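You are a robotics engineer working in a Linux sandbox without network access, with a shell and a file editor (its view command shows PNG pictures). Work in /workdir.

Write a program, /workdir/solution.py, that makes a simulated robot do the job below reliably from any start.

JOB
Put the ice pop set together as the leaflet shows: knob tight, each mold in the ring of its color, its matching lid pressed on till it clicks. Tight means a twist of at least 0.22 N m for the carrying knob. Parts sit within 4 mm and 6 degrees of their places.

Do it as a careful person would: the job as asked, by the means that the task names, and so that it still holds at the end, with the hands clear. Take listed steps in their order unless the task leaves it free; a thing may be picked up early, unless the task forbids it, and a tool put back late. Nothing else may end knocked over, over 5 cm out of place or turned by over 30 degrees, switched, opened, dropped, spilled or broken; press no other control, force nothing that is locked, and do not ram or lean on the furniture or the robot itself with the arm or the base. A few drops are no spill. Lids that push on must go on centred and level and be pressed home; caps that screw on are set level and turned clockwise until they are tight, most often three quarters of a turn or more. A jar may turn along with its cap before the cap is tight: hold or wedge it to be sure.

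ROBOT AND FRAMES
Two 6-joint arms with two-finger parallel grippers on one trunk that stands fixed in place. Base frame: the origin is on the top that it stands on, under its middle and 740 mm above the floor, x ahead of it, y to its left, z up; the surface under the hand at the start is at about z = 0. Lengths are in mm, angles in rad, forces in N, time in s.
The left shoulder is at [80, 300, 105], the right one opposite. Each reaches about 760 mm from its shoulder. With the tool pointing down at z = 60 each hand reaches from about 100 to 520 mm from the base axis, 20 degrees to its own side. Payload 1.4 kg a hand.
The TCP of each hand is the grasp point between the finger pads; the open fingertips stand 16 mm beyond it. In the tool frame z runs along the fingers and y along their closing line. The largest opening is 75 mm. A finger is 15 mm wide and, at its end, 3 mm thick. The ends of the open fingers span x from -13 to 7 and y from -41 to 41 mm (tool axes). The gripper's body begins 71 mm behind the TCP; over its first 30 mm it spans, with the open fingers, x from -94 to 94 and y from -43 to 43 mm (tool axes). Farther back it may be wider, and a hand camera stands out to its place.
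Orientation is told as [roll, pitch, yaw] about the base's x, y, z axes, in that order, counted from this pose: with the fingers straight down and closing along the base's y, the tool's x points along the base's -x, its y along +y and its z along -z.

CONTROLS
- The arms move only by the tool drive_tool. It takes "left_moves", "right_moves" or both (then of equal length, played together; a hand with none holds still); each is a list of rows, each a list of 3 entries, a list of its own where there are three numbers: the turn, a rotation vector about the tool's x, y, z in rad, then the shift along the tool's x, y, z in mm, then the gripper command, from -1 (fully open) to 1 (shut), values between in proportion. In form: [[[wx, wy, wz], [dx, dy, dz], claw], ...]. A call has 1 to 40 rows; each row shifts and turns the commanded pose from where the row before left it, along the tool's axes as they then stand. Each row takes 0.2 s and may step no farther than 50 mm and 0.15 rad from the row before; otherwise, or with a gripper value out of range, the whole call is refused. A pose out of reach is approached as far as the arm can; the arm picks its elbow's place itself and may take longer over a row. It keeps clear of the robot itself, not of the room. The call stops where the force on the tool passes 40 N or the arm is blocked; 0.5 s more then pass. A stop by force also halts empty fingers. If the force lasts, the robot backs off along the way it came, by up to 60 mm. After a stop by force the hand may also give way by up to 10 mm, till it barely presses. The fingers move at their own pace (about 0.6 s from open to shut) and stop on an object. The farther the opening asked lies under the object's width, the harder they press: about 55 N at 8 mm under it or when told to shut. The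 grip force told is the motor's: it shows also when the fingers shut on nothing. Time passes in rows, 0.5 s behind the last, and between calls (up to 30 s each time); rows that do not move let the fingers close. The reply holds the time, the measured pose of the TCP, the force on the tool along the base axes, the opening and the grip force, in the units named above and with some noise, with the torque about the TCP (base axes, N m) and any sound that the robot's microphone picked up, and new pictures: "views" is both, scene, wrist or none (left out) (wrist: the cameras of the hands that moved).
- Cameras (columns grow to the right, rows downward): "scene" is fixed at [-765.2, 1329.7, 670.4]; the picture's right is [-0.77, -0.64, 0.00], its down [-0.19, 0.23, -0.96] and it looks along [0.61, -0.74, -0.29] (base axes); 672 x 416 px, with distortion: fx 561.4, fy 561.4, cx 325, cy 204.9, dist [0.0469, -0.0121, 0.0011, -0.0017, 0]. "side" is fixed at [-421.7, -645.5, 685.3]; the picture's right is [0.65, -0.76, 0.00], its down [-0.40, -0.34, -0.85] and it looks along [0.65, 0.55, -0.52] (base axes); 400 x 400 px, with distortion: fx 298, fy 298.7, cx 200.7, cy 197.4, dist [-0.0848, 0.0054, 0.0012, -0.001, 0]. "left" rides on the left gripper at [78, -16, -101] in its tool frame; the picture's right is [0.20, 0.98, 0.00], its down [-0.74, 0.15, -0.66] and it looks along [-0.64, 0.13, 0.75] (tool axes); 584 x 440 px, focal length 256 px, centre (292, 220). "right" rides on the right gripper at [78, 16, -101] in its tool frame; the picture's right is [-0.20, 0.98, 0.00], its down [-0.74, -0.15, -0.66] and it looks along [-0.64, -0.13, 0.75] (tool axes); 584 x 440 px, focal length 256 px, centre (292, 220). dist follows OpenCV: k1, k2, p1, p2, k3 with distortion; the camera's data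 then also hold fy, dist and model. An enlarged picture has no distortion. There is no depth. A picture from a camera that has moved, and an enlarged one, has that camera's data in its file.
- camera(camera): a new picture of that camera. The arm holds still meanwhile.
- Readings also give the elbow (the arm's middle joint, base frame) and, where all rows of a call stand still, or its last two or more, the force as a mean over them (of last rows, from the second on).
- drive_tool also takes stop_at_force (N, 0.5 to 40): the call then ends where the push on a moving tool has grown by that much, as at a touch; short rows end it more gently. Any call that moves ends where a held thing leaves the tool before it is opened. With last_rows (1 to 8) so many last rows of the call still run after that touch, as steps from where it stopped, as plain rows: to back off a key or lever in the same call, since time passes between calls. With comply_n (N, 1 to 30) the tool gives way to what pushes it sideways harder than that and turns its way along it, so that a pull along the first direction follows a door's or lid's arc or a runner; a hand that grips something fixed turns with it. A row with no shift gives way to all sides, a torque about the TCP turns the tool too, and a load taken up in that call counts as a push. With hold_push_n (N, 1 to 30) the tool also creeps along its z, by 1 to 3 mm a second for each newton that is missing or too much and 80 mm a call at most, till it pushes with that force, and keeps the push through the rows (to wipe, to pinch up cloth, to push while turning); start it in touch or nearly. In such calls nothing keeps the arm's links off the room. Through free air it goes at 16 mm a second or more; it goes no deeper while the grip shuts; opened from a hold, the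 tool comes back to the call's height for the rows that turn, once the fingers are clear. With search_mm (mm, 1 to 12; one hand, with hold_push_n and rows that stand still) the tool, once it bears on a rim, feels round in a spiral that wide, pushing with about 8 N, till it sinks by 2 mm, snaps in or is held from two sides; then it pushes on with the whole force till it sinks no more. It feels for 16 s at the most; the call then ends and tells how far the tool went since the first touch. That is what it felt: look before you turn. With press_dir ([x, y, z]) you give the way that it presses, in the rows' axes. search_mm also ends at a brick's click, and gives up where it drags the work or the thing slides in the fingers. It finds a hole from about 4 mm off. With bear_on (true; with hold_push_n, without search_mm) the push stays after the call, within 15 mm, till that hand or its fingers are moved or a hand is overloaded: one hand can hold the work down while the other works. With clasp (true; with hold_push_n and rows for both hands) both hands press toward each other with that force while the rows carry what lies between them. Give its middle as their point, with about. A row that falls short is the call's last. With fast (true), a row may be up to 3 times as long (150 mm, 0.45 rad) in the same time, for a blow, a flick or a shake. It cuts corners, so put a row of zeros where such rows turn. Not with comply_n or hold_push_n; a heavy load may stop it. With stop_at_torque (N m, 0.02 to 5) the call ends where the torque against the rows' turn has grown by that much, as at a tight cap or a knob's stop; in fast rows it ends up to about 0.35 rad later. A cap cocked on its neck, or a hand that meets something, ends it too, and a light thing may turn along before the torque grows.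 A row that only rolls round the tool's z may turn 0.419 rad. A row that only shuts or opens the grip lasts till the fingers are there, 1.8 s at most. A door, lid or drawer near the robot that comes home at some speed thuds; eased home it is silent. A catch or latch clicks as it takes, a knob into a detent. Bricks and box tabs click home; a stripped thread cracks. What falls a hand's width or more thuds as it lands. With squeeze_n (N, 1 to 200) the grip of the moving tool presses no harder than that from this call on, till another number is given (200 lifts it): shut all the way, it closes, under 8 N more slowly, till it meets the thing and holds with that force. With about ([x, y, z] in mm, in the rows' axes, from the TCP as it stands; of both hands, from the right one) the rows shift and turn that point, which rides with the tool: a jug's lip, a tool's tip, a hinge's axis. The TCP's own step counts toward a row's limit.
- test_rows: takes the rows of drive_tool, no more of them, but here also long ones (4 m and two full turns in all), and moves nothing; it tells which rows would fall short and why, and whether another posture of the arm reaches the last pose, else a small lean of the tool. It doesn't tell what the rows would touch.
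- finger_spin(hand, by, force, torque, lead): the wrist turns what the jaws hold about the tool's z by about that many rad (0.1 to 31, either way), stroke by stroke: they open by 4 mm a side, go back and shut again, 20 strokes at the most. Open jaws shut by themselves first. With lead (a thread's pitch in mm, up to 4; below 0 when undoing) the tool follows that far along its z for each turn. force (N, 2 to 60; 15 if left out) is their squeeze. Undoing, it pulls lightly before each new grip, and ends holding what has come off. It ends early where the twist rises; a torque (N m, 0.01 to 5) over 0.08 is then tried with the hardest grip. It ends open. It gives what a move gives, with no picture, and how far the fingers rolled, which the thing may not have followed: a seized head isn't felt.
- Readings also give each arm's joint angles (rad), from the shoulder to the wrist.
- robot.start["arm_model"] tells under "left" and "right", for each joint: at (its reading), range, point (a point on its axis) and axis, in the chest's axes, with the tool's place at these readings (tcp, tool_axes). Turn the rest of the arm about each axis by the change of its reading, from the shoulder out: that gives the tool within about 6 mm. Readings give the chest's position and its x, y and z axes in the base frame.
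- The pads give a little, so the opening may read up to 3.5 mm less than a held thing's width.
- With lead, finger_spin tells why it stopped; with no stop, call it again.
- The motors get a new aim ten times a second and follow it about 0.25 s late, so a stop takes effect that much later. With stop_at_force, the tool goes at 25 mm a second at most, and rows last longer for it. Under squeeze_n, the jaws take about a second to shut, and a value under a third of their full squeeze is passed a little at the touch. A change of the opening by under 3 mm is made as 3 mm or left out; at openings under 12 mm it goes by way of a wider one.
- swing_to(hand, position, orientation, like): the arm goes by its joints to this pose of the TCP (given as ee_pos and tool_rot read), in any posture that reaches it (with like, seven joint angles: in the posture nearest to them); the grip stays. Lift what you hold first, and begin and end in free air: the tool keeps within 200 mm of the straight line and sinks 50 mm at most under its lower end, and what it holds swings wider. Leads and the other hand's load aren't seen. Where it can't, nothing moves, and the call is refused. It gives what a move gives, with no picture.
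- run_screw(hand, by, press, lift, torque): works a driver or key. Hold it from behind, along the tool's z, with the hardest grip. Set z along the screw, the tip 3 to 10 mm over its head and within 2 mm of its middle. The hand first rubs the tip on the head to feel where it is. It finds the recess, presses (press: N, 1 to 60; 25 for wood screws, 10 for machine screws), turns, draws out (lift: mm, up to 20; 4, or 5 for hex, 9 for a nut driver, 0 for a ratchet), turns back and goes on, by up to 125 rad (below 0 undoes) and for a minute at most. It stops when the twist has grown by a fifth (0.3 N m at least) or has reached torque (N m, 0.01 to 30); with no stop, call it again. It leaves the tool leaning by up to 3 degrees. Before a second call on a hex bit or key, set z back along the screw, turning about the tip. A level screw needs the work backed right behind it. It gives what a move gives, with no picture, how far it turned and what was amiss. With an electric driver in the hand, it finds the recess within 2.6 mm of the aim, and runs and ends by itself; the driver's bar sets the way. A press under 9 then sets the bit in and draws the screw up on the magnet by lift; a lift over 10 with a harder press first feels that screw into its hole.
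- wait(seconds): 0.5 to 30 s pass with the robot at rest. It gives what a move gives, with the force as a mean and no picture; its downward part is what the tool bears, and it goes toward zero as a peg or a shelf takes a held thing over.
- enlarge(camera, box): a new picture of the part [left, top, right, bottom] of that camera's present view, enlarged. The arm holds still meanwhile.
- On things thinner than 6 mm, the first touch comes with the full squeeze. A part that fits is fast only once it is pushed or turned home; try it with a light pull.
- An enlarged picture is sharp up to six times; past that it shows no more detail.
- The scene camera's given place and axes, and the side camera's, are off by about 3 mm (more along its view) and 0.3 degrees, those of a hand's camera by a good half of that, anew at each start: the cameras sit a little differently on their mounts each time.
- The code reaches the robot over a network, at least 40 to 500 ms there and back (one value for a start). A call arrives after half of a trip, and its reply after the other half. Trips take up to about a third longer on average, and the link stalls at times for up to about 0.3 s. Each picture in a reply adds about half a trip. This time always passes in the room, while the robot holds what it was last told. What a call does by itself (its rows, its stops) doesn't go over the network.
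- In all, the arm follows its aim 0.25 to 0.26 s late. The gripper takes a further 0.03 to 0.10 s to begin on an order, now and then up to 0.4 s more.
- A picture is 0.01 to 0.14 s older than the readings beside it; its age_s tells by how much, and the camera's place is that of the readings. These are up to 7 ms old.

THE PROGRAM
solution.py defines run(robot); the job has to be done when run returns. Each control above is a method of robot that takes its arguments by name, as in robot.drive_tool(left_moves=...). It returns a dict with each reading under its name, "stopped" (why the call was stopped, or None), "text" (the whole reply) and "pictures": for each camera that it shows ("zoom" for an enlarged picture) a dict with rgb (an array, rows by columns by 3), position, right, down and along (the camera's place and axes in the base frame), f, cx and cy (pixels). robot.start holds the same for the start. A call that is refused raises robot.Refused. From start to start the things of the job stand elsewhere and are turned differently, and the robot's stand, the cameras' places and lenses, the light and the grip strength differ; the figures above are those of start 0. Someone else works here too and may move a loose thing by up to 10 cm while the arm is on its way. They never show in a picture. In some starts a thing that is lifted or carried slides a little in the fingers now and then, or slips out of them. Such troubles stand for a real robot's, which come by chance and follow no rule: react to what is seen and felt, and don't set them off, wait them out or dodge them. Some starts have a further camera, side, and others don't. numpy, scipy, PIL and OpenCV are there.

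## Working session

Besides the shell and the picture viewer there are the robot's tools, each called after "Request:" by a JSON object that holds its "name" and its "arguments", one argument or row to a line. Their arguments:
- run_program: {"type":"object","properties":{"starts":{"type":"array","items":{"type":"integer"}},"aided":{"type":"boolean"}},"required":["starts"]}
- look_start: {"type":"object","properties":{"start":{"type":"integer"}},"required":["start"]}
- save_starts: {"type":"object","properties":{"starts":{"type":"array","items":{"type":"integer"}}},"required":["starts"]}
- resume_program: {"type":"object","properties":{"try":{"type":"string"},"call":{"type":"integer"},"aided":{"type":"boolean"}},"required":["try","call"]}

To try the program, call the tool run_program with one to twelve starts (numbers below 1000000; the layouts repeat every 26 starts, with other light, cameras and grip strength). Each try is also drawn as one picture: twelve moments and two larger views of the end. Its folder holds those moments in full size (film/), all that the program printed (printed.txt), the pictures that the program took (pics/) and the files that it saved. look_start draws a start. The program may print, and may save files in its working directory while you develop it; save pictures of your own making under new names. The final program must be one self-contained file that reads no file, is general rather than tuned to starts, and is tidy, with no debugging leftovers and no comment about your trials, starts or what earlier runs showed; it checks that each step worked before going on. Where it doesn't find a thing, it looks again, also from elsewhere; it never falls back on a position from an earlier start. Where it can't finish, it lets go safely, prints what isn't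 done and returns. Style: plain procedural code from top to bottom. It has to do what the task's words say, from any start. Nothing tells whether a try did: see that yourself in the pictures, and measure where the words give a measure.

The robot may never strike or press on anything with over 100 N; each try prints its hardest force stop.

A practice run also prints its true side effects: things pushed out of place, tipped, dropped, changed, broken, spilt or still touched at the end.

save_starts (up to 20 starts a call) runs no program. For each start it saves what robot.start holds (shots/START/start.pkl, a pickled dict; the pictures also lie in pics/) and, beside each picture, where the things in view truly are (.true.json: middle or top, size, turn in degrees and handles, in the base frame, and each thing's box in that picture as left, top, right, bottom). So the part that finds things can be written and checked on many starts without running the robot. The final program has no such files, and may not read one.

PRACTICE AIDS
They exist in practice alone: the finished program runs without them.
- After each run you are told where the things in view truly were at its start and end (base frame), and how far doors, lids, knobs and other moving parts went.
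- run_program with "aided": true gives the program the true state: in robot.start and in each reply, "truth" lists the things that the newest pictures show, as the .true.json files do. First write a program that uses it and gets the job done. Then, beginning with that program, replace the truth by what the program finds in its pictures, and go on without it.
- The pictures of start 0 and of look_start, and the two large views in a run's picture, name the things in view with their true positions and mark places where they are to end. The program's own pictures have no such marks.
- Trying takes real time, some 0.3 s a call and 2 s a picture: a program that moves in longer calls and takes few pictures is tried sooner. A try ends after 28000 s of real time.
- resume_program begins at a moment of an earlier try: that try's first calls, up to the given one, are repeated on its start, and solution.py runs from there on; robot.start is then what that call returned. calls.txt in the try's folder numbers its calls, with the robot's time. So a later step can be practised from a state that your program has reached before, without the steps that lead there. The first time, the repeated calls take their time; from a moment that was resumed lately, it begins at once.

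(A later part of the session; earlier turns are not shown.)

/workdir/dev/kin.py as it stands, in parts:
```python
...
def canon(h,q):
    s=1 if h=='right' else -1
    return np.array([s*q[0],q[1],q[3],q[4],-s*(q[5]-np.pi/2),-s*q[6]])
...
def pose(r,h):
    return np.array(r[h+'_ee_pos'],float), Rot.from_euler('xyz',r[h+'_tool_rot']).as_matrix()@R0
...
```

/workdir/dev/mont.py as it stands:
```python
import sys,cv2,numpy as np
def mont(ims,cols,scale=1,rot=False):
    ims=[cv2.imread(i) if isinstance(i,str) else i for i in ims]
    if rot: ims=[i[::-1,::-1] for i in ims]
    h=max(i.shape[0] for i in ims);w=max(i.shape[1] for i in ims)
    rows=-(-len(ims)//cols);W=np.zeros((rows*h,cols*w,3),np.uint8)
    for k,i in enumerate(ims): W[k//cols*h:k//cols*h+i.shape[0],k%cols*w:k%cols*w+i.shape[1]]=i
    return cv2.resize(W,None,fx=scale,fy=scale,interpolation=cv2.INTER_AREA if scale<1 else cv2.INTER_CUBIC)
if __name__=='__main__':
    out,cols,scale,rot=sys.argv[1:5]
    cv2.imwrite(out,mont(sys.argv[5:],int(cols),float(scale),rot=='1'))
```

View /workdir/v/m.png

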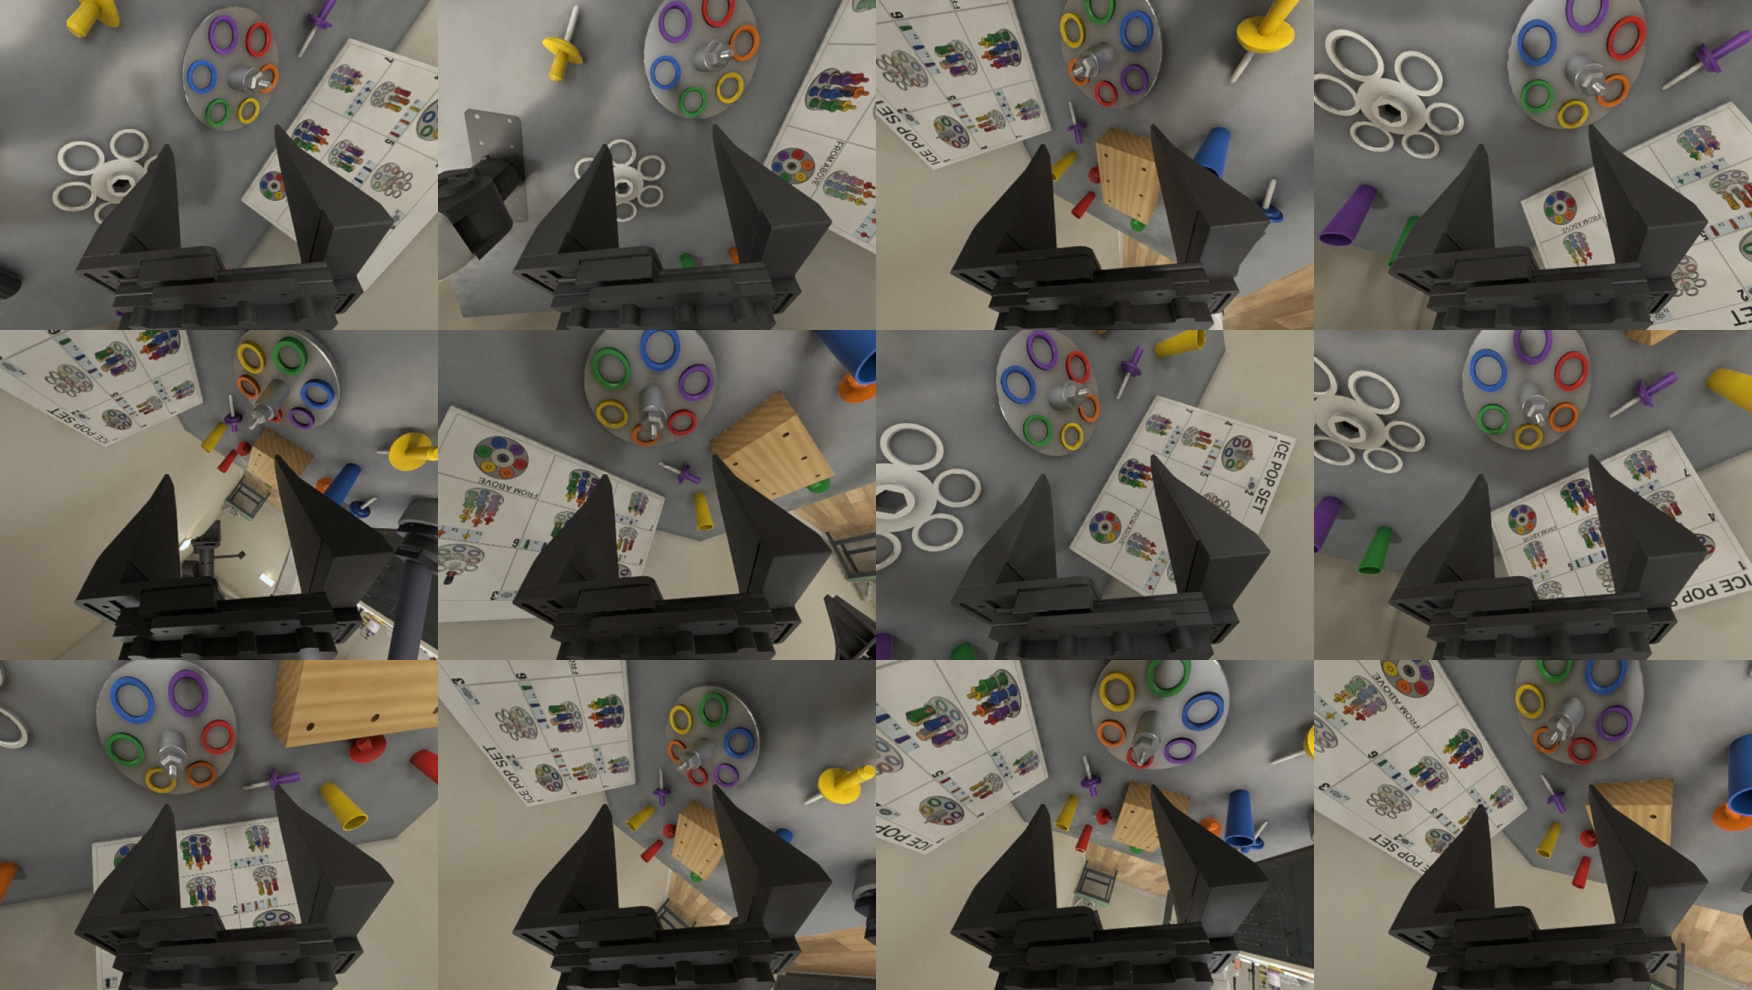

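```bash
cd /workdir; cat > dev/fit0.py <<'E'
import numpy as np, cv2
from scipy.spatial.transform import Rotation as Rot
from kin import *
COLOURS=['red','orange','yellow','green','blue','purple']
HUE=np.array([0,26,48,124,216,278.])
WHITE,BLACK,GREY=6,7,8
def rotv(w): return cv2.Rodrigues(np.asarray(w,float))[0]
def logr(R): return Rot.from_matrix(R).as_rotvec()
def lathe(profile,label,at=(0,0)):
    return [[at[0],at[1],*a,*b,label] for a,b in zip(profile[:-1],profile[1:])]
def mkcam(p):
    C=np.array([p['right'],p['down'],p['along']],float).T
    U,_,V=np.linalg.svd(C)
    img=p['rgb'].astype(np.float32)
    return dict(R=U@V,t=np.array(p['position'],float),f=p['f'],c=np.array([p['cx']-.5,p['cy']-.5]),img=img)
def project(cam,X):
    Y=(np.asarray(X,float)-cam['t'])@cam['R']
    return Y[...,:2]/np.maximum(Y[...,2:],1)*cam['f']+cam['c'],Y[...,2]
def rays(cam,uv):
    return np.c_[(uv-cam['c'])/cam['f'],np.ones(len(uv))]@cam['R'].T
def cast(cam,uv,scene):
    best=np.full(len(uv),np.inf);lab=np.full(len(uv),-1);who=np.full(len(uv),-1)
    D0=rays(cam,uv)
    for n,(M,R,t) in enumerate(scene):
        o=(cam['t']-t)@R;D=D0@R
        dx,dy,dz=D[:,:1],D[:,1:2],D[:,2:]
        x,y,r0,z0,r1,z1,l=M.T
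        ox,oy=o[0]-x,o[1]-y
        flat=z0==z1
        k=(r1-r0)/np.where(flat,1,z1-z0);rr=r0+k*(o[2]-z0)
        A=dx*dx+dy*dy-(k*dz)**2;B=ox*dx+oy*dy-k*dz*rr;C=ox*ox+oy*oy-rr*rr
        with np.errstate(invalid='ignore',divide='ignore'):
            q=np.sqrt(B*B-A*C);T=np.full(A.shape,np.inf)
            for s in(q,-q):
                u=(s-B)/A;z=o[2]+u*dz
                T=np.where(((z-z0)*(z-z1)<=0)&(u>1)&(u<T)&~flat,u,T)
            u=(z0-o[2])/dz;r=np.hypot(ox+u*dx,oy+u*dy)
            T=np.where(flat&((r-r0)*(r-r1)<=0)&(u>1),u,T)
        j=T.argmin(1);d=T[np.arange(len(j)),j];m=d<best
        best[m]=d[m];lab[m]=l[j[m]];who[m]=n
    return best,lab,who
def outline(cam,scene,gap=3.,skip=(GREY,)):
    M,R,t=scene[0];o=(cam['t']-t)@R
    step=gap*np.linalg.norm(o)/cam['f']
    X=[];T=[];L=[];K=[];seen=set()
    for i,(x,y,r0,z0,r1,z1,l) in enumerate(M):
        if l in skip: continue
        for e,(r,z) in enumerate(((r0,z0),(r1,z1))):
            if r>0 and (x,y,r,z,l) not in seen:
                seen.add((x,y,r,z,l))
                a=np.linspace(0,2*np.pi,max(8,int(2*np.pi*r/step)),endpoint=False);c,s=np.cos(a),np.sin(a)
                X.append(np.c_[x+r*c,y+r*s,z+0*a]);T.append(np.c_[-s,c,0*a]);L.append(l+0*a);K.append(np.c_[i+0*a,e+0*a,a])
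        rho=np.hypot(o[0]-x,o[1]-y)
        if abs(z1-z0)>step:
            rr=r0+(r1-r0)/(z1-z0)*(o[2]-z0)
            if abs(rr)<rho:
                n=int(abs(z1-z0)/step);u=(np.arange(n)+.5)/n;r=r0+u*(r1-r0)
                for sg in(1,-1):
                    a=np.arctan2(o[1]-y,o[0]-x)+sg*np.arccos(rr/rho);c,s=np.cos(a),np.sin(a)
                    X.append(np.c_[x+r*c,y+r*s,z0+u*(z1-z0)]);T.append(np.tile([(r1-r0)*c,(r1-r0)*s,z1-z0],(n,1)));L.append(l+0*u);K.append(np.c_[i+0*u,u,a+0*u])
    X=np.vstack(X)@R.T+t;T=np.vstack(T)@R.T;L=np.concatenate(L).astype(int);K=np.vstack(K)
    uv,z=project(cam,X);d=project(cam,X+T*1e-3)[0]-uv
    n=np.c_[d[:,1],-d[:,0]];n/=np.linalg.norm(n,axis=1,keepdims=True)+1e-12
    h,w=cam['img'].shape[:2]
    ok=(z>20)&(uv[:,0]>3)&(uv[:,0]<w-4)&(uv[:,1]>3)&(uv[:,1]<h-4)
    X,L,uv,z,n,K=X[ok],L[ok],uv[ok],z[ok],n[ok],K[ok]
    e=0.12*cam['f']/z[:,None]
    da,la,wa=cast(cam,uv-e*n,scene);db,lb,wb=cast(cam,uv+e*n,scene)
    A=(la==L)&(wa==0)&(abs(da-z)<4)&(lb!=L)&(db>z-2)
    B=(lb==L)&(wb==0)&(abs(db-z)<4)&(la!=L)&(da>z-2)
    n[B]*=-1;ok=A|B
    return X[ok],uv[ok],n[ok],L[ok],K[ok]
def member(P,L):
    hsv=cv2.cvtColor(np.ascontiguousarray(P),cv2.COLOR_RGB2HSV)
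    d=np.abs((hsv[...,0]-HUE[np.minimum(L,5)][:,None]+180)%360-180)
    tol=np.array([16,12,14,40,30,35.])[np.minimum(L,5)][:,None]
    m=np.clip(1.5-d/tol,0,1)*np.clip((hsv[...,1]-0.25)/0.25,0,1)
    lum=np.log(P.mean(-1)+8)
    return np.where((L==WHITE)[:,None],lum*1.2,np.where((L==BLACK)[:,None],-lum*1.2,m))
def seek(cam,uv,n,L,reach):
    s=np.arange(-reach-3,reach+3.01,.5)
    G=(uv[:,None]+s[None,:,None]*n[:,None]).astype(np.float32)
    P=cv2.remap(cam['img'],G[...,0],G[...,1],cv2.INTER_LINEAR,borderMode=cv2.BORDER_REPLICATE)
    m=member(P,L)
    drop=(m[:,:-12]+m[:,2:-10]+m[:,4:-8]-m[:,8:-4]-m[:,10:-2]-m[:,12:])[:,:]/3
    sc=s[6:-6]
    j=(drop*np.exp(-.5*(sc/(reach+1))**2)).argmax(1);i=np.arange(len(j));good=drop[i,j]>0.3
    j=j+6
    u=P[i,j-4]-P[i,j+4];u/=np.linalg.norm(u,axis=1,keepdims=True)+1e-6
    k=np.clip(j[:,None]+np.arange(-6,7),0,len(s)-1)
    a=(P[i[:,None],k]*u[:,None]).sum(-1)
    g=np.maximum(a[:,:-2]-a[:,2:],0)
    c=g[:,2:-2].argmax(1)+2
    gg=g[i[:,None],c[:,None]+np.arange(-2,3)];gg=np.maximum(gg-0.3*gg[:,2:3],0)
    off=(c-5+(gg*np.arange(-2,3)).sum(1)/(gg.sum(1)+1e-6))*.5
    return s[j]+off,good
def jac(cam,X,n,piv):
    Y=(X-cam['t'])@cam['R'];z=Y[:,2:]
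    g=np.c_[n,-(n*Y[:,:2]).sum(1,keepdims=True)/z]*cam['f']/z@cam['R'].T
    return np.c_[g,np.cross(X-piv,g)]
def fit(cam,M,R,t,others=(),sig=(20,20,20,.1,.1,.1),reaches=(12,8,5,3,2,2),skip=(GREY,)):
    Ra,ta=R,t;W=np.diag(1/np.array(sig,float)**2)
    for reach in reaches:
        X,uv,n,L,K=outline(cam,[(M,R,t),*others],skip=skip)
        if len(X)<10: return None
        e,good=seek(cam,uv,n,L,reach)
        J=jac(cam,X,n,t);d=np.zeros(6);p=np.r_[t-ta,logr(R@Ra.T)]
        for s in (reach*.7,reach*.4,reach*.25,reach*.2):
            s=max(s,.5);w=good/(1+((e-J@d)/s)**2)**2/max(s,1)**2
            H=J.T@(J*w[:,None])+W;d=np.linalg.solve(H,J.T@(w*e)-W@p)
        R=rotv(d[3:])@R;t=t+d[:3]
    res=e-J@d;inl=good&(abs(res)<1)
    return dict(R=R,t=t,H=H,frac=inl.mean(),n=inl.sum(),rms=np.sqrt((res[inl]**2).mean()) if inl.any() else 9,edge=(uv+n*e[:,None])[inl],normal=n[inl],K=K[inl],L=L[inl],all=uv+n*e[:,None],inl=inl)
def overlay(cam,scene,sc=2,F=None,skip=()):
    im=cv2.resize(np.clip(cam['img'][...,::-1]*1.3,0,255).astype(np.uint8),None,fx=sc,fy=sc,interpolation=cv2.INTER_CUBIC)
    for i in range(len(scene)):
        uv=outline(cam,[scene[i]]+scene[:i]+scene[i+1:],gap=3./sc*2,skip=skip)[1]
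        for p in uv: cv2.circle(im,tuple(np.round(((p+.5)*sc-.5)*16).astype(int)),10,(255,255,0),-1,cv2.LINE_AA,4)
    return im
E
cat > dev/t1.py <<'E'
import sys,pickle;sys.path.insert(0,'/workdir/dev')
from fit0 import *
from mont import mont
np.set_printoptions(precision=2,suppress=True,linewidth=200)
def stand(g,ph=0):
    Rc,ro,ri,h,z0=g
    M=lathe([(0,0),(90,0),(90,z0),(0,z0)],GREY)+lathe([(16,z0),(16,50),(12,50),(11,68),(4,68),(4,89),(0,89)],GREY)
    for k in range(6):
        a=ph-k*np.pi/3
        M+=lathe([(ro,z0),(ro,z0+h),(ri+2,z0+h),(ri,z0+h-2),(ri,z0)],k,(Rc*np.cos(a),Rc*np.sin(a)))
    return np.array(M,float)
if __name__=='__main__':
  LOG=pickle.load(open('runs/008_start12/log.pkl','rb'))
  ims=[]
  for tag,r in LOG:
    if tag[0]=='v':
        cam=mkcam(r['pictures'][tag[1:]])
        M=stand((64,21,15,7,4),np.pi/2)
        R,t=np.eye(3),np.array([347,-70,0.])
        ims.append(overlay(cam,[(M,R,t)],1)[:260,130:450])
  cv2.imwrite('v/m.png',mont(ims[:8]+ims[26:33],5))
E
python3 dev/t1.py
```

```text
(no output)
```

View /workdir/v/m.png

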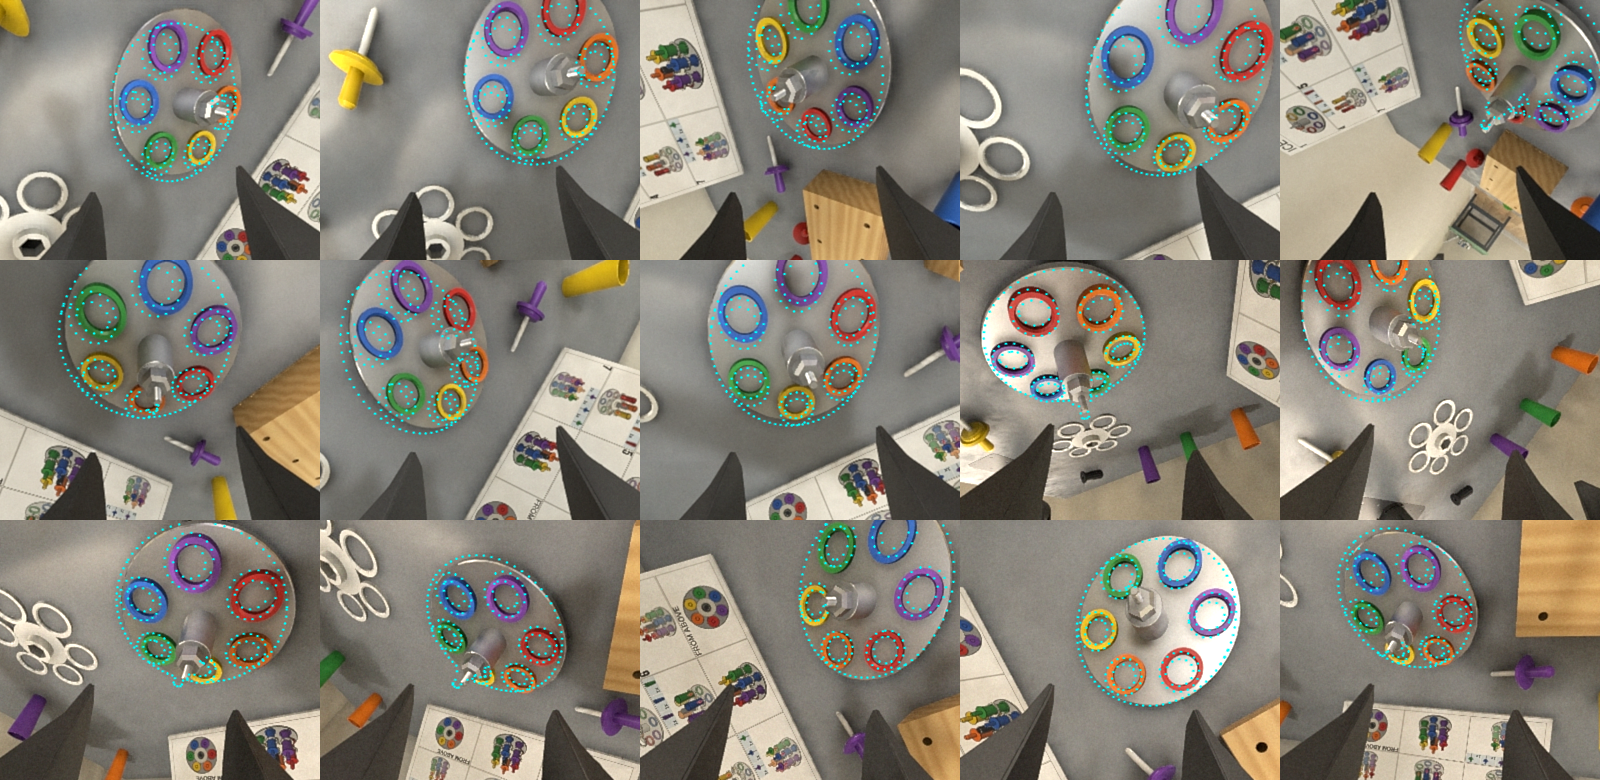

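```bash
cd /workdir; cat > dev/geo.py <<'E'
from fit0 import *
def pts(M,K):
    m=M[K[:,0].astype(int)];u=K[:,1];r=m[:,2]+u*(m[:,4]-m[:,2]);z=m[:,3]+u*(m[:,5]-m[:,3])
    return np.c_[m[:,0]+r*np.cos(K[:,2]),m[:,1]+r*np.sin(K[:,2]),z]
def refine(build,g,views,iters=4,sig=None,skip=(GREY,),reach0=(12,8,5,3,2,2),psig=(20,20,20,.1,.1,.1)):
    g=np.array(g,float);g0=g.copy();sig=np.full(len(g),2.) if sig is None else np.array(sig,float)
    for it in range(iters):
        M=build(g);H=np.diag(1/sig**2);b=(g0-g)/sig**2
        for v in views:
            F=fit(v['cam'],M,v['R'],v['t'],reaches=reach0 if it==0 else (3,2,2),skip=skip,sig=v.get('sig',psig));v['F']=F
            if F is None: continue
            v['R'],v['t']=F['R'],F['t']
            if F['frac']<0.4: continue
            cam=v['cam'];X=pts(M,F['K'])@F['R'].T+F['t'];n=F['normal']
            e=((F['edge']-project(cam,X)[0])*n).sum(1)
            Jp=jac(cam,X,n,F['t'])
            Jg=np.array([(Jp[:,:3]*((pts(build(g+1e-3*d),F['K'])@F['R'].T+F['t']-X)/1e-3)).sum(1) for d in np.eye(len(g))]).T
            A=np.linalg.inv(Jp.T@Jp+np.diag(1/np.array(v.get('sig',psig))**2))
            Jr=Jg-Jp@A@Jp.T@Jg
            H+=Jg.T@Jr;b+=Jr.T@e
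        g=g+np.linalg.solve(H,b)
        print(g,np.sqrt(np.diag(np.linalg.inv(H)))*.3,np.median([v['F']['frac'] for v in views if v['F']]),np.median([v['F']['rms'] for v in views if v['F']]))
    return g
E
cat > dev/t1.py <<'E'
import sys,pickle;sys.path.insert(0,'/workdir/dev')
from geo import *
from mont import mont
np.set_printoptions(precision=2,suppress=True,linewidth=200)
def stand(g,ph=np.pi/2):
    ro,ri,h,ch=g;Rc=64;z0=4
    M=lathe([(0,0),(90,0),(90,z0),(0,z0)],GREY)+lathe([(18,z0),(18,50),(13,50),(12,68),(4,68),(4,89),(0,89)],GREY)
    for k in range(6):
        a=ph-k*np.pi/3
        M+=lathe([(ro,z0),(ro,z0+h),(ri+ch,z0+h),(ri,z0+h-ch),(ri,z0)],k,(Rc*np.cos(a),Rc*np.sin(a)))
    return np.array(M,float)
if __name__=='__main__':
 out=[]
 for st in (12,13):
  LOG=pickle.load(open(f'runs/008_start{st}/log.pkl','rb'))
  V=[]
  for i,(tag,r) in enumerate(LOG):
    if tag[0]=='v':
        V.append(dict(cam=mkcam(r['pictures'][tag[1:]]),R=np.eye(3),t=np.array([347,-70,0.]),h=tag[1:],r={k:v for k,v in LOG[i+1][1].items() if k not in('pictures','text','truth')},st=st))
  g=refine(stand,(21,15,7,2),V,iters=3)
  print(np.array([v['F']['frac'] for v in V]))
  ims=[overlay(v['cam'],[(stand(g),v['R'],v['t'])],2)[:400,330:830] for v in V[:3]+V[26:29]]
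  cv2.imwrite('v/m.png',mont(ims,3))
  for v in V: del v['cam']['img']
  out+=V
 pickle.dump(out,open('dev/cal.pkl','wb'))
E
time python3 dev/t1.py
```

```text
[21.89 15.68  7.18  2.51] [0.01 0.01 0.03 0.03] 0.5052218614718615 0.4746452980398158
[22.6  16.29  7.36  2.58] [0.01 0.01 0.02 0.02] 0.6952016182517575 0.4850784224703591
[22.99 16.55  7.23  2.34] [0.   0.01 0.02 0.02] 0.9581754590498397 0.3627312592977232
[0.96 0.97 0.95 0.95 0.95 0.98 0.96 0.97 0.94 0.97 0.99 0.92 0.95 0.89 0.98 0.99 0.96 0.94 0.97 0.97 0.99 0.92 0.97 0.93 0.91 0.96 0.91 0.99 0.96 0.95 0.98 0.97 0.95 0.95 0.96 0.96 0.95 0.96 0.92
 0.93 0.99 0.99 0.9  0.96 0.94 0.94 0.97 0.94 0.91 0.96 0.96 0.97]
[22.02 15.69  7.05  2.44] [0.01 0.01 0.03 0.04] 0.49530695450679024 0.4767395780630679
[22.72 16.28  7.2   2.55] [0.01 0.01 0.03 0.03] 0.7120997418575273 0.4844905852887882
[23.04 16.5   7.09  2.32] [0.01 0.01 0.02 0.02] 0.9690375766871165 0.3263358001466848
[0.97 0.98 0.96 0.98 0.94 0.99 0.97 0.98 0.95 0.99 0.99 0.95 0.97 0.95 1.   1.   0.98 0.95 0.97 0.96 0.99 0.97 0.98 0.97 0.93 0.97 0.94 0.08 0.98 0.09 0.98 0.97 0.98 0.1  0.99 0.96 0.96 0.98 0.14
 0.96 0.97 0.98 0.09 0.11 0.96 0.99 0.24 0.98 0.12 0.96 0.97 0.08]
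real	0m8.833s
user	0m10.261s
sys	0m0.882s
```

View /workdir/v/m.png

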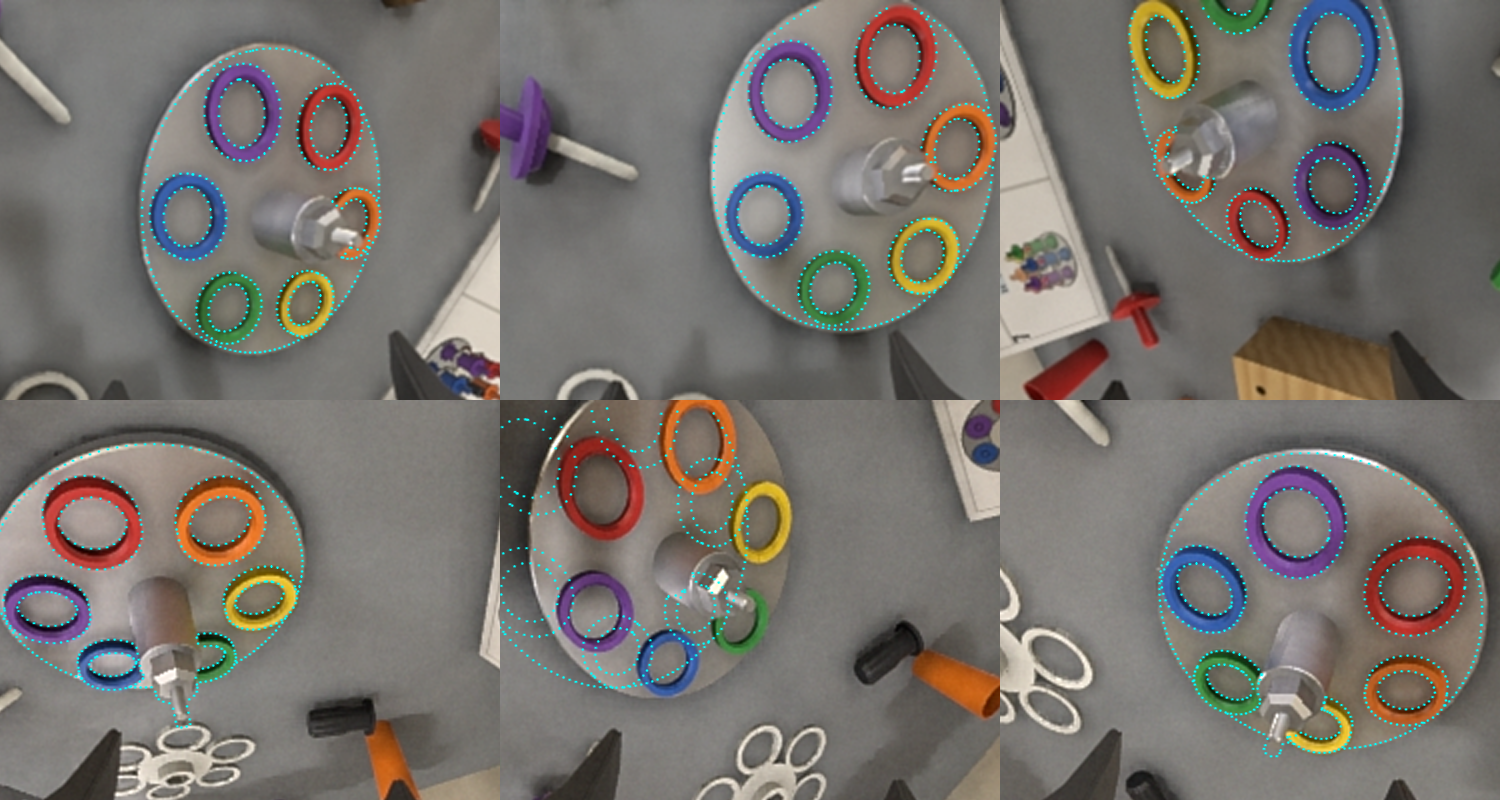

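```bash
cd /workdir; cat > dev/t1.py <<'E'
import sys,pickle;sys.path.insert(0,'/workdir/dev')
from geo import *
from mont import mont
np.set_printoptions(precision=2,suppress=True,linewidth=200)
def stand(g,ph=np.pi/2):
    ro,ri,h,ch=g;Rc=62;z0=5
    M=lathe([(0,0),(90,0),(90,z0),(0,z0)],GREY)+lathe([(18,z0),(18,50),(13,50),(12,68),(4,68),(4,89),(0,89)],GREY)
    for k in range(6):
        a=ph-k*np.pi/3
        M+=lathe([(ro,z0),(ro,z0+h),(ri+ch,z0+h),(ri,z0+h-ch),(ri,z0)],k,(Rc*np.cos(a),Rc*np.sin(a)))
    return np.array(M,float)
def coarse(cam,M,R,t):
    best=None
    for dx in(0,-18,18):
        for dy in(0,-18,18):
            Q=rotv(cam['R']@[dy/256,dx/256,0])
            F=fit(cam,M,Q@R,cam['t']+Q@(t-cam['t']))
            if F and(best is None or F['frac']>best['frac']): best=F
            if best and best['frac']>.8: return best
    return best
if __name__=='__main__':
 out=[];g=(22.3,16,7,2.2)
 for st in (12,13):
  LOG=pickle.load(open(f'runs/008_start{st}/log.pkl','rb'))
  V=[]
  for i,(tag,r) in enumerate(LOG):
    if tag[0]=='v':
        cam=mkcam(r['pictures'][tag[1:]]);F=coarse(cam,stand(g),np.eye(3),np.array([347,-70,0.]))
        V.append(dict(cam=cam,R=F['R'],t=F['t'],h=tag[1:],r={k:v for k,v in LOG[i+1][1].items() if k not in('pictures','text','truth')},st=st))
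  g=refine(stand,g,V,iters=3)
  print(min([v['F']['frac'] for v in V]))
  for v in V: del v['cam']['img']
  out+=V
 pickle.dump(out,open('dev/cal.pkl','wb'))
E
python3 dev/t1.py; cat > dev/t2.py <<'E'
import sys,pickle;sys.path.insert(0,'/workdir/dev')
from geo import *
np.set_printoptions(precision=2,suppress=True,linewidth=200)
V=pickle.load(open('dev/cal.pkl','rb'))
S=np.array([347,-70,0.])
for st,h in((12,'right'),(13,'left')):
  print(st,h,'  a | TCP err | rot err(deg, tool) | joint err deg')
  for v in V:
    if v['st']!=st or v['h']!=h: continue
    p,R=pose(v['r'],h);a=canon(h,v['r'][h+'_joint angles'])
    Q=v['R'].T;pt=S+Q@(p-v['t']);Rt=Q@R
    at=ik(h,pt,Rt)
    print(a,pt-p,np.degrees(logr(R.T@Rt)),np.degrees(at-a))
E
python3 dev/t2.py
```

```text
[22.33 16.06  6.93  2.16] [0.   0.01 0.02 0.02] 0.9653461384553821 0.24181836289574146
[22.33 16.06  6.94  2.17] [0.   0.01 0.02 0.02] 0.9633336727420834 0.24128087604462745
[22.33 16.06  6.93  2.17] [0.   0.01 0.02 0.02] 0.9633995738574597 0.24055446683269982
0.9081081081081082
[22.34 16.03  6.91  2.13] [0.   0.01 0.02 0.02] 0.9753140019346632 0.22066435803205106
[22.34 16.02  6.89  2.14] [0.   0.01 0.02 0.02] 0.9747618037510385 0.21867548318059327
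[22.34 16.03  6.89  2.14] [0.   0.01 0.02 0.02] 0.9737213247332189 0.21762736347948064
0.8729281767955801
12 right   a | TCP err | rot err(deg, tool) | joint err deg
[ 0.23 -0.44  2.01  1.18  0.37 -1.04] [ 0.05 -2.63 -9.76] [ 0.26 -2.31 -1.69] [ 1.03 -1.52  2.52 -2.38 -2.51  0.33]
[ 0.23 -0.26  1.81  1.41  0.31 -1.42] [-1.84 -2.04 -9.41] [-0.55 -2.36 -1.83] [ 1.19 -1.56  2.59 -2.26 -2.48  0.24]
[ 1.3  -0.09  1.68  1.31 -0.52  0.44] [ 0.53  5.81 -2.18] [ 2.39 -0.29 -0.92] [ 1.51  0.1   1.44 -2.13 -2.35 -0.02]
[ 0.4   0.12  1.53  1.39  0.11 -0.77] [ 0.09 -0.69 -7.78] [ 0.95 -2.44 -1.81] [ 1.36 -1.12  2.54 -2.65 -2.55  0.37]
[-0.07 -0.65  2.2   0.95  0.79  1.72] [ 0.17  1.67 -4.01] [ 0.05  1.43 -2.08] [ 2.01 -1.34  1.69 -2.28 -2.63 -0.37]
[0.65 0.09 1.44 1.33 0.09 0.21] [ 2.69  1.65 -5.35] [ 2.3  -0.78 -1.57] [ 1.28 -1.03  2.48 -2.87 -2.47  0.21]
[-0.12 -0.05  1.76  1.24  0.81 -0.53] [ -2.54   0.43 -12.67] [ 1.62 -1.31 -2.24] [ 1.   -1.32  2.78 -2.99 -2.28  0.55]
[ 0.58  0.19  1.3   1.45  0.02 -0.88] [ 1.63 -0.91 -7.02] [ 0.5  -2.32 -1.47] [ 0.95 -1.17  2.93 -2.77 -2.34  0.59]
[ 0.72  0.38  1.13  1.44  0.05 -0.61] [ 2.25  0.09 -7.56] [ 1.41 -2.25 -1.39] [ 0.97 -1.11  3.01 -2.95 -2.63  0.42]
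[ 0.98 -0.53  1.97  1.09 -0.38  1.  ] [ 0.35  3.61 -0.71] [ 1.91  0.52 -1.04] [ 2.   -0.48  1.59 -1.84 -2.6  -0.12]
[ 0.46 -0.04  1.58  1.17  0.29  1.34] [ 0.6   3.65 -3.41] [ 1.29  1.47 -1.86] [ 1.69 -1.    2.22 -2.65 -2.5  -0.02]
[ 0.96  0.03  1.48  1.29 -0.34  0.43] [ 1.6   3.66 -2.2 ] [ 2.22 -0.48 -1.09] [ 1.29 -0.5   1.89 -2.37 -2.22  0.32]
[ 0.34 -0.37  1.99  1.04  0.19 -1.1 ] [-0.47 -1.23 -8.17] [ 0.04 -2.24 -1.89] [ 1.5  -1.35  2.44 -2.28 -2.66  0.41]
[ 0.95  0.07  1.5   1.19 -0.26  1.14] [ 0.66  3.88 -1.77] [ 1.81  0.7  -0.97] [ 1.   -0.57  1.87 -2.41 -1.75  0.5 ]
[0.63 0.16 1.41 1.35 0.05 0.44] [ 2.32  3.13 -4.97] [ 2.4  -0.26 -1.78] [ 1.53 -0.79  2.25 -2.81 -2.5   0.31]
[ 0.56  0.01  1.63  1.06  0.16 -0.66] [ 0.23  0.97 -7.7 ] [ 1.11 -2.1  -1.9 ] [ 1.54 -0.93  2.49 -2.62 -2.92  0.28]
[-0.05 -0.18  1.73  1.4   0.43 -0.12] [-0.19 -2.49 -9.19] [ 1.89 -1.15 -2.06] [ 0.98 -1.47  2.66 -2.66 -2.22  0.63]
[ 1.29 -0.17  1.82  1.06 -0.65  0.82] [-1.15  5.54 -0.31] [ 2.06  0.46 -0.8 ] [ 1.51  0.4   0.98 -1.75 -2.38 -0.  ]
[ 1.28 -0.58  2.19  0.87 -0.61  0.9 ] [-0.88  4.57  0.08] [ 2.04  0.59 -0.98] [ 2.02  0.39  1.17 -1.94 -2.97 -0.21]
[ 0.88 -0.12  1.48  1.36 -0.32  0.53] [ 0.56  4.62 -1.23] [ 2.11 -0.45 -1.36] [ 1.81 -0.69  1.84 -2.16 -2.36  0.2 ]
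[ 0.64  0.11  1.31  1.42  0.19 -0.07] [ 1.91  2.05 -7.01] [ 2.09 -1.25 -1.93] [ 1.5  -1.06  2.77 -2.93 -2.63  0.28]
[ 1.17 -0.02  1.73  1.2  -0.38  0.94] [ 0.52  6.17 -2.51] [ 2.01  0.87 -1.07] [ 1.46  0.31  1.24 -2.13 -2.22  0.12]
[ 0.71 -0.27  1.63  1.42 -0.08 -1.43] [-0.43  0.7  -6.59] [-0.78 -2.29 -1.64] [ 2.15 -1.32  2.52 -2.2  -2.97 -0.19]
[ 0.87  0.13  1.35  1.42 -0.02  0.32] [ 2.96  2.78 -4.83] [ 2.47 -0.54 -1.4 ] [ 1.26 -0.8   2.4  -2.75 -2.52  0.26]
[ 0.96  0.18  1.33  1.42 -0.42  0.1 ] [ 2.27  3.76 -2.4 ] [ 2.07 -1.12 -1.01] [ 1.07 -0.39  1.79 -2.24 -2.15  0.52]
[ 0.32 -0.36  1.99  1.32  0.25 -1.33] [-1.6  -1.86 -9.71] [-0.45 -2.42 -1.98] [ 1.43 -1.63  2.69 -2.48 -2.52  0.32]
13 left   a | TCP err | rot err(deg, tool) | joint err deg
[-0.53  0.32  1.22  1.24 -0.52 -1.58] [-0.37  5.73 -8.19] [ 1.47 -0.61 -1.77] [ 0.95  0.98  0.13  1.25 -0.91 -0.24]
[-1.07 -0.16  1.67  0.99  0.1  -1.53] [  1.65   6.89 -13.91] [ 2.4  -0.63 -0.43] [ 1.51  0.06  1.64  0.54 -1.7  -0.56]
[-0.84  0.27  1.3   1.17 -0.2  -0.  ] [ 0.25  5.4  -7.13] [ 0.6   2.21 -1.  ] [ 0.91  1.21 -0.23  1.54 -0.97 -0.44]
[-0.76 -0.12  1.78  0.93 -0.2   0.44] [-0.11  4.62 -7.6 ] [-0.39  2.39 -0.9 ] [ 1.11  1.24 -0.14  1.44 -1.25 -0.66]
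[-0.63 -0.11  1.76  0.84 -0.2   1.39] [ 1.39  4.45 -8.72] [-2.1   1.38 -0.89] [ 1.42  1.36 -0.21  1.36 -1.83 -0.77]
[-0.37  0.5   1.22  1.28 -0.66  1.13] [ 5.23  4.34 -3.23] [-0.91  1.34 -2.  ] [ 1.09  2.41 -2.59  2.71 -0.97 -0.45]
[-0.78  0.14  1.19  1.44 -0.02  0.44] [ 0.76  3.62 -5.9 ] [-0.13  2.36 -0.83] [ 1.12  1.16 -0.12  1.18 -1.29 -0.31]
[-1.34  0.03  1.84  0.72  0.72 -0.76] [  4.08   6.89 -14.92] [2.13 0.92 1.04] [ 1.4   0.41  1.92 -0.46 -1.61 -0.64]
[-0.73 -0.05  1.72  0.88 -0.07  1.29] [ 1.3   4.78 -8.8 ] [-2.09  1.48 -0.63] [ 1.3   1.39 -0.31  1.46 -1.49 -0.7 ]
[-0.55 -0.08  1.7   1.19 -0.52 -1.4 ] [-1.38  4.7  -6.97] [ 1.57 -0.35 -1.66] [ 1.12  0.7   0.51  1.05 -0.97 -0.29]
[-0.88  0.39  1.17  1.27  0.09  1.2 ] [ 3.48  5.53 -7.6 ] [-2.    1.67 -0.71] [ 1.36  1.68 -0.92  1.77 -1.26 -0.42]
[-0.76  0.3   1.28  1.06 -0.25 -1.14] [ -0.85   6.22 -10.62] [ 2.17  0.35 -1.13] [ 0.84  0.66  0.72  0.98 -0.94 -0.11]
[-0.83 -0.44  2.06  0.85 -0.06 -0.3 ] [ -0.84   5.89 -10.01] [ 1.23  1.94 -0.76] [ 1.45  0.55  1.03  0.71 -1.35 -0.47]
[-0.87 -0.05  1.57  1.    0.08  1.55] [ 3.02  5.44 -9.77] [-2.52  0.92 -0.48] [ 1.61  1.17 -0.12  1.46 -1.82 -0.77]
[-0.55  0.05  1.57  1.29 -0.33  1.31] [ 2.63  3.02 -4.3 ] [-1.66  1.32 -1.41] [ 1.12  1.78 -0.88  1.61 -1.01 -0.47]
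[-0.35  0.49  1.08  1.39 -0.7   1.09] [ 5.65  4.13 -3.01] [-0.84  1.47 -2.05] [ 1.13  2.77 -3.11  3.13 -1.11 -0.52]
[-1.17  0.19  1.35  1.08  0.38 -1.33] [  3.04   7.5  -14.78] [ 2.49 -0.39  0.12] [ 1.34 -0.07  2.26 -0.05 -1.6  -0.41]
[-1.07 -0.28  1.94  0.77  0.12 -0.21] [ -0.32   6.35 -12.05] [ 1.28  2.18 -0.01] [ 1.31  0.47  1.16  0.71 -1.58 -0.71]
[-0.73  0.23  1.44  0.96 -0.06  1.35] [ 2.03  5.22 -8.46] [-2.27  1.47 -0.7 ] [ 1.25  1.65 -1.03  2.   -1.47 -0.55]
[-0.79  0.56  0.87  1.4  -0.36 -0.24] [ 3.18  6.74 -6.17] [ 0.91  1.77 -1.7 ] [ 1.23  1.45 -1.01  1.92 -0.82 -0.26]
[-0.68 -0.01  1.63  1.07 -0.39 -1.42] [-1.32  5.82 -9.33] [ 1.91 -0.3  -1.43] [ 1.02  0.73  0.53  1.17 -0.93 -0.39]
[-0.93  0.05  1.37  1.15  0.04  1.16] [ 2.46  5.67 -9.27] [-1.96  1.68 -0.63] [ 1.37  0.9   0.36  1.16 -1.39 -0.48]
[-0.49 -0.46  2.16  0.74 -0.58 -1.22] [ -1.81   4.37 -10.02] [ 1.72 -0.06 -1.53] [ 1.42  0.76  0.78  1.02 -1.56 -0.87]
[-0.4   0.39  1.27  1.11 -0.59  1.16] [ 3.47  4.2  -4.4 ] [-1.26  1.43 -1.78] [ 1.03  2.21 -2.22  2.82 -1.13 -0.54]
[-0.72  0.44  0.99  1.42 -0.34 -0.82] [ 1.42  6.01 -6.48] [ 1.75  0.82 -1.65] [ 1.13  1.3  -0.66  1.69 -0.96 -0.17]
[-0.79 -0.22  1.93  0.83 -0.25 -1.91] [  1.24   7.89 -12.67] [ 1.65 -1.29 -1.36] [ 1.9   0.54  1.08  0.83 -1.7  -0.92]
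```

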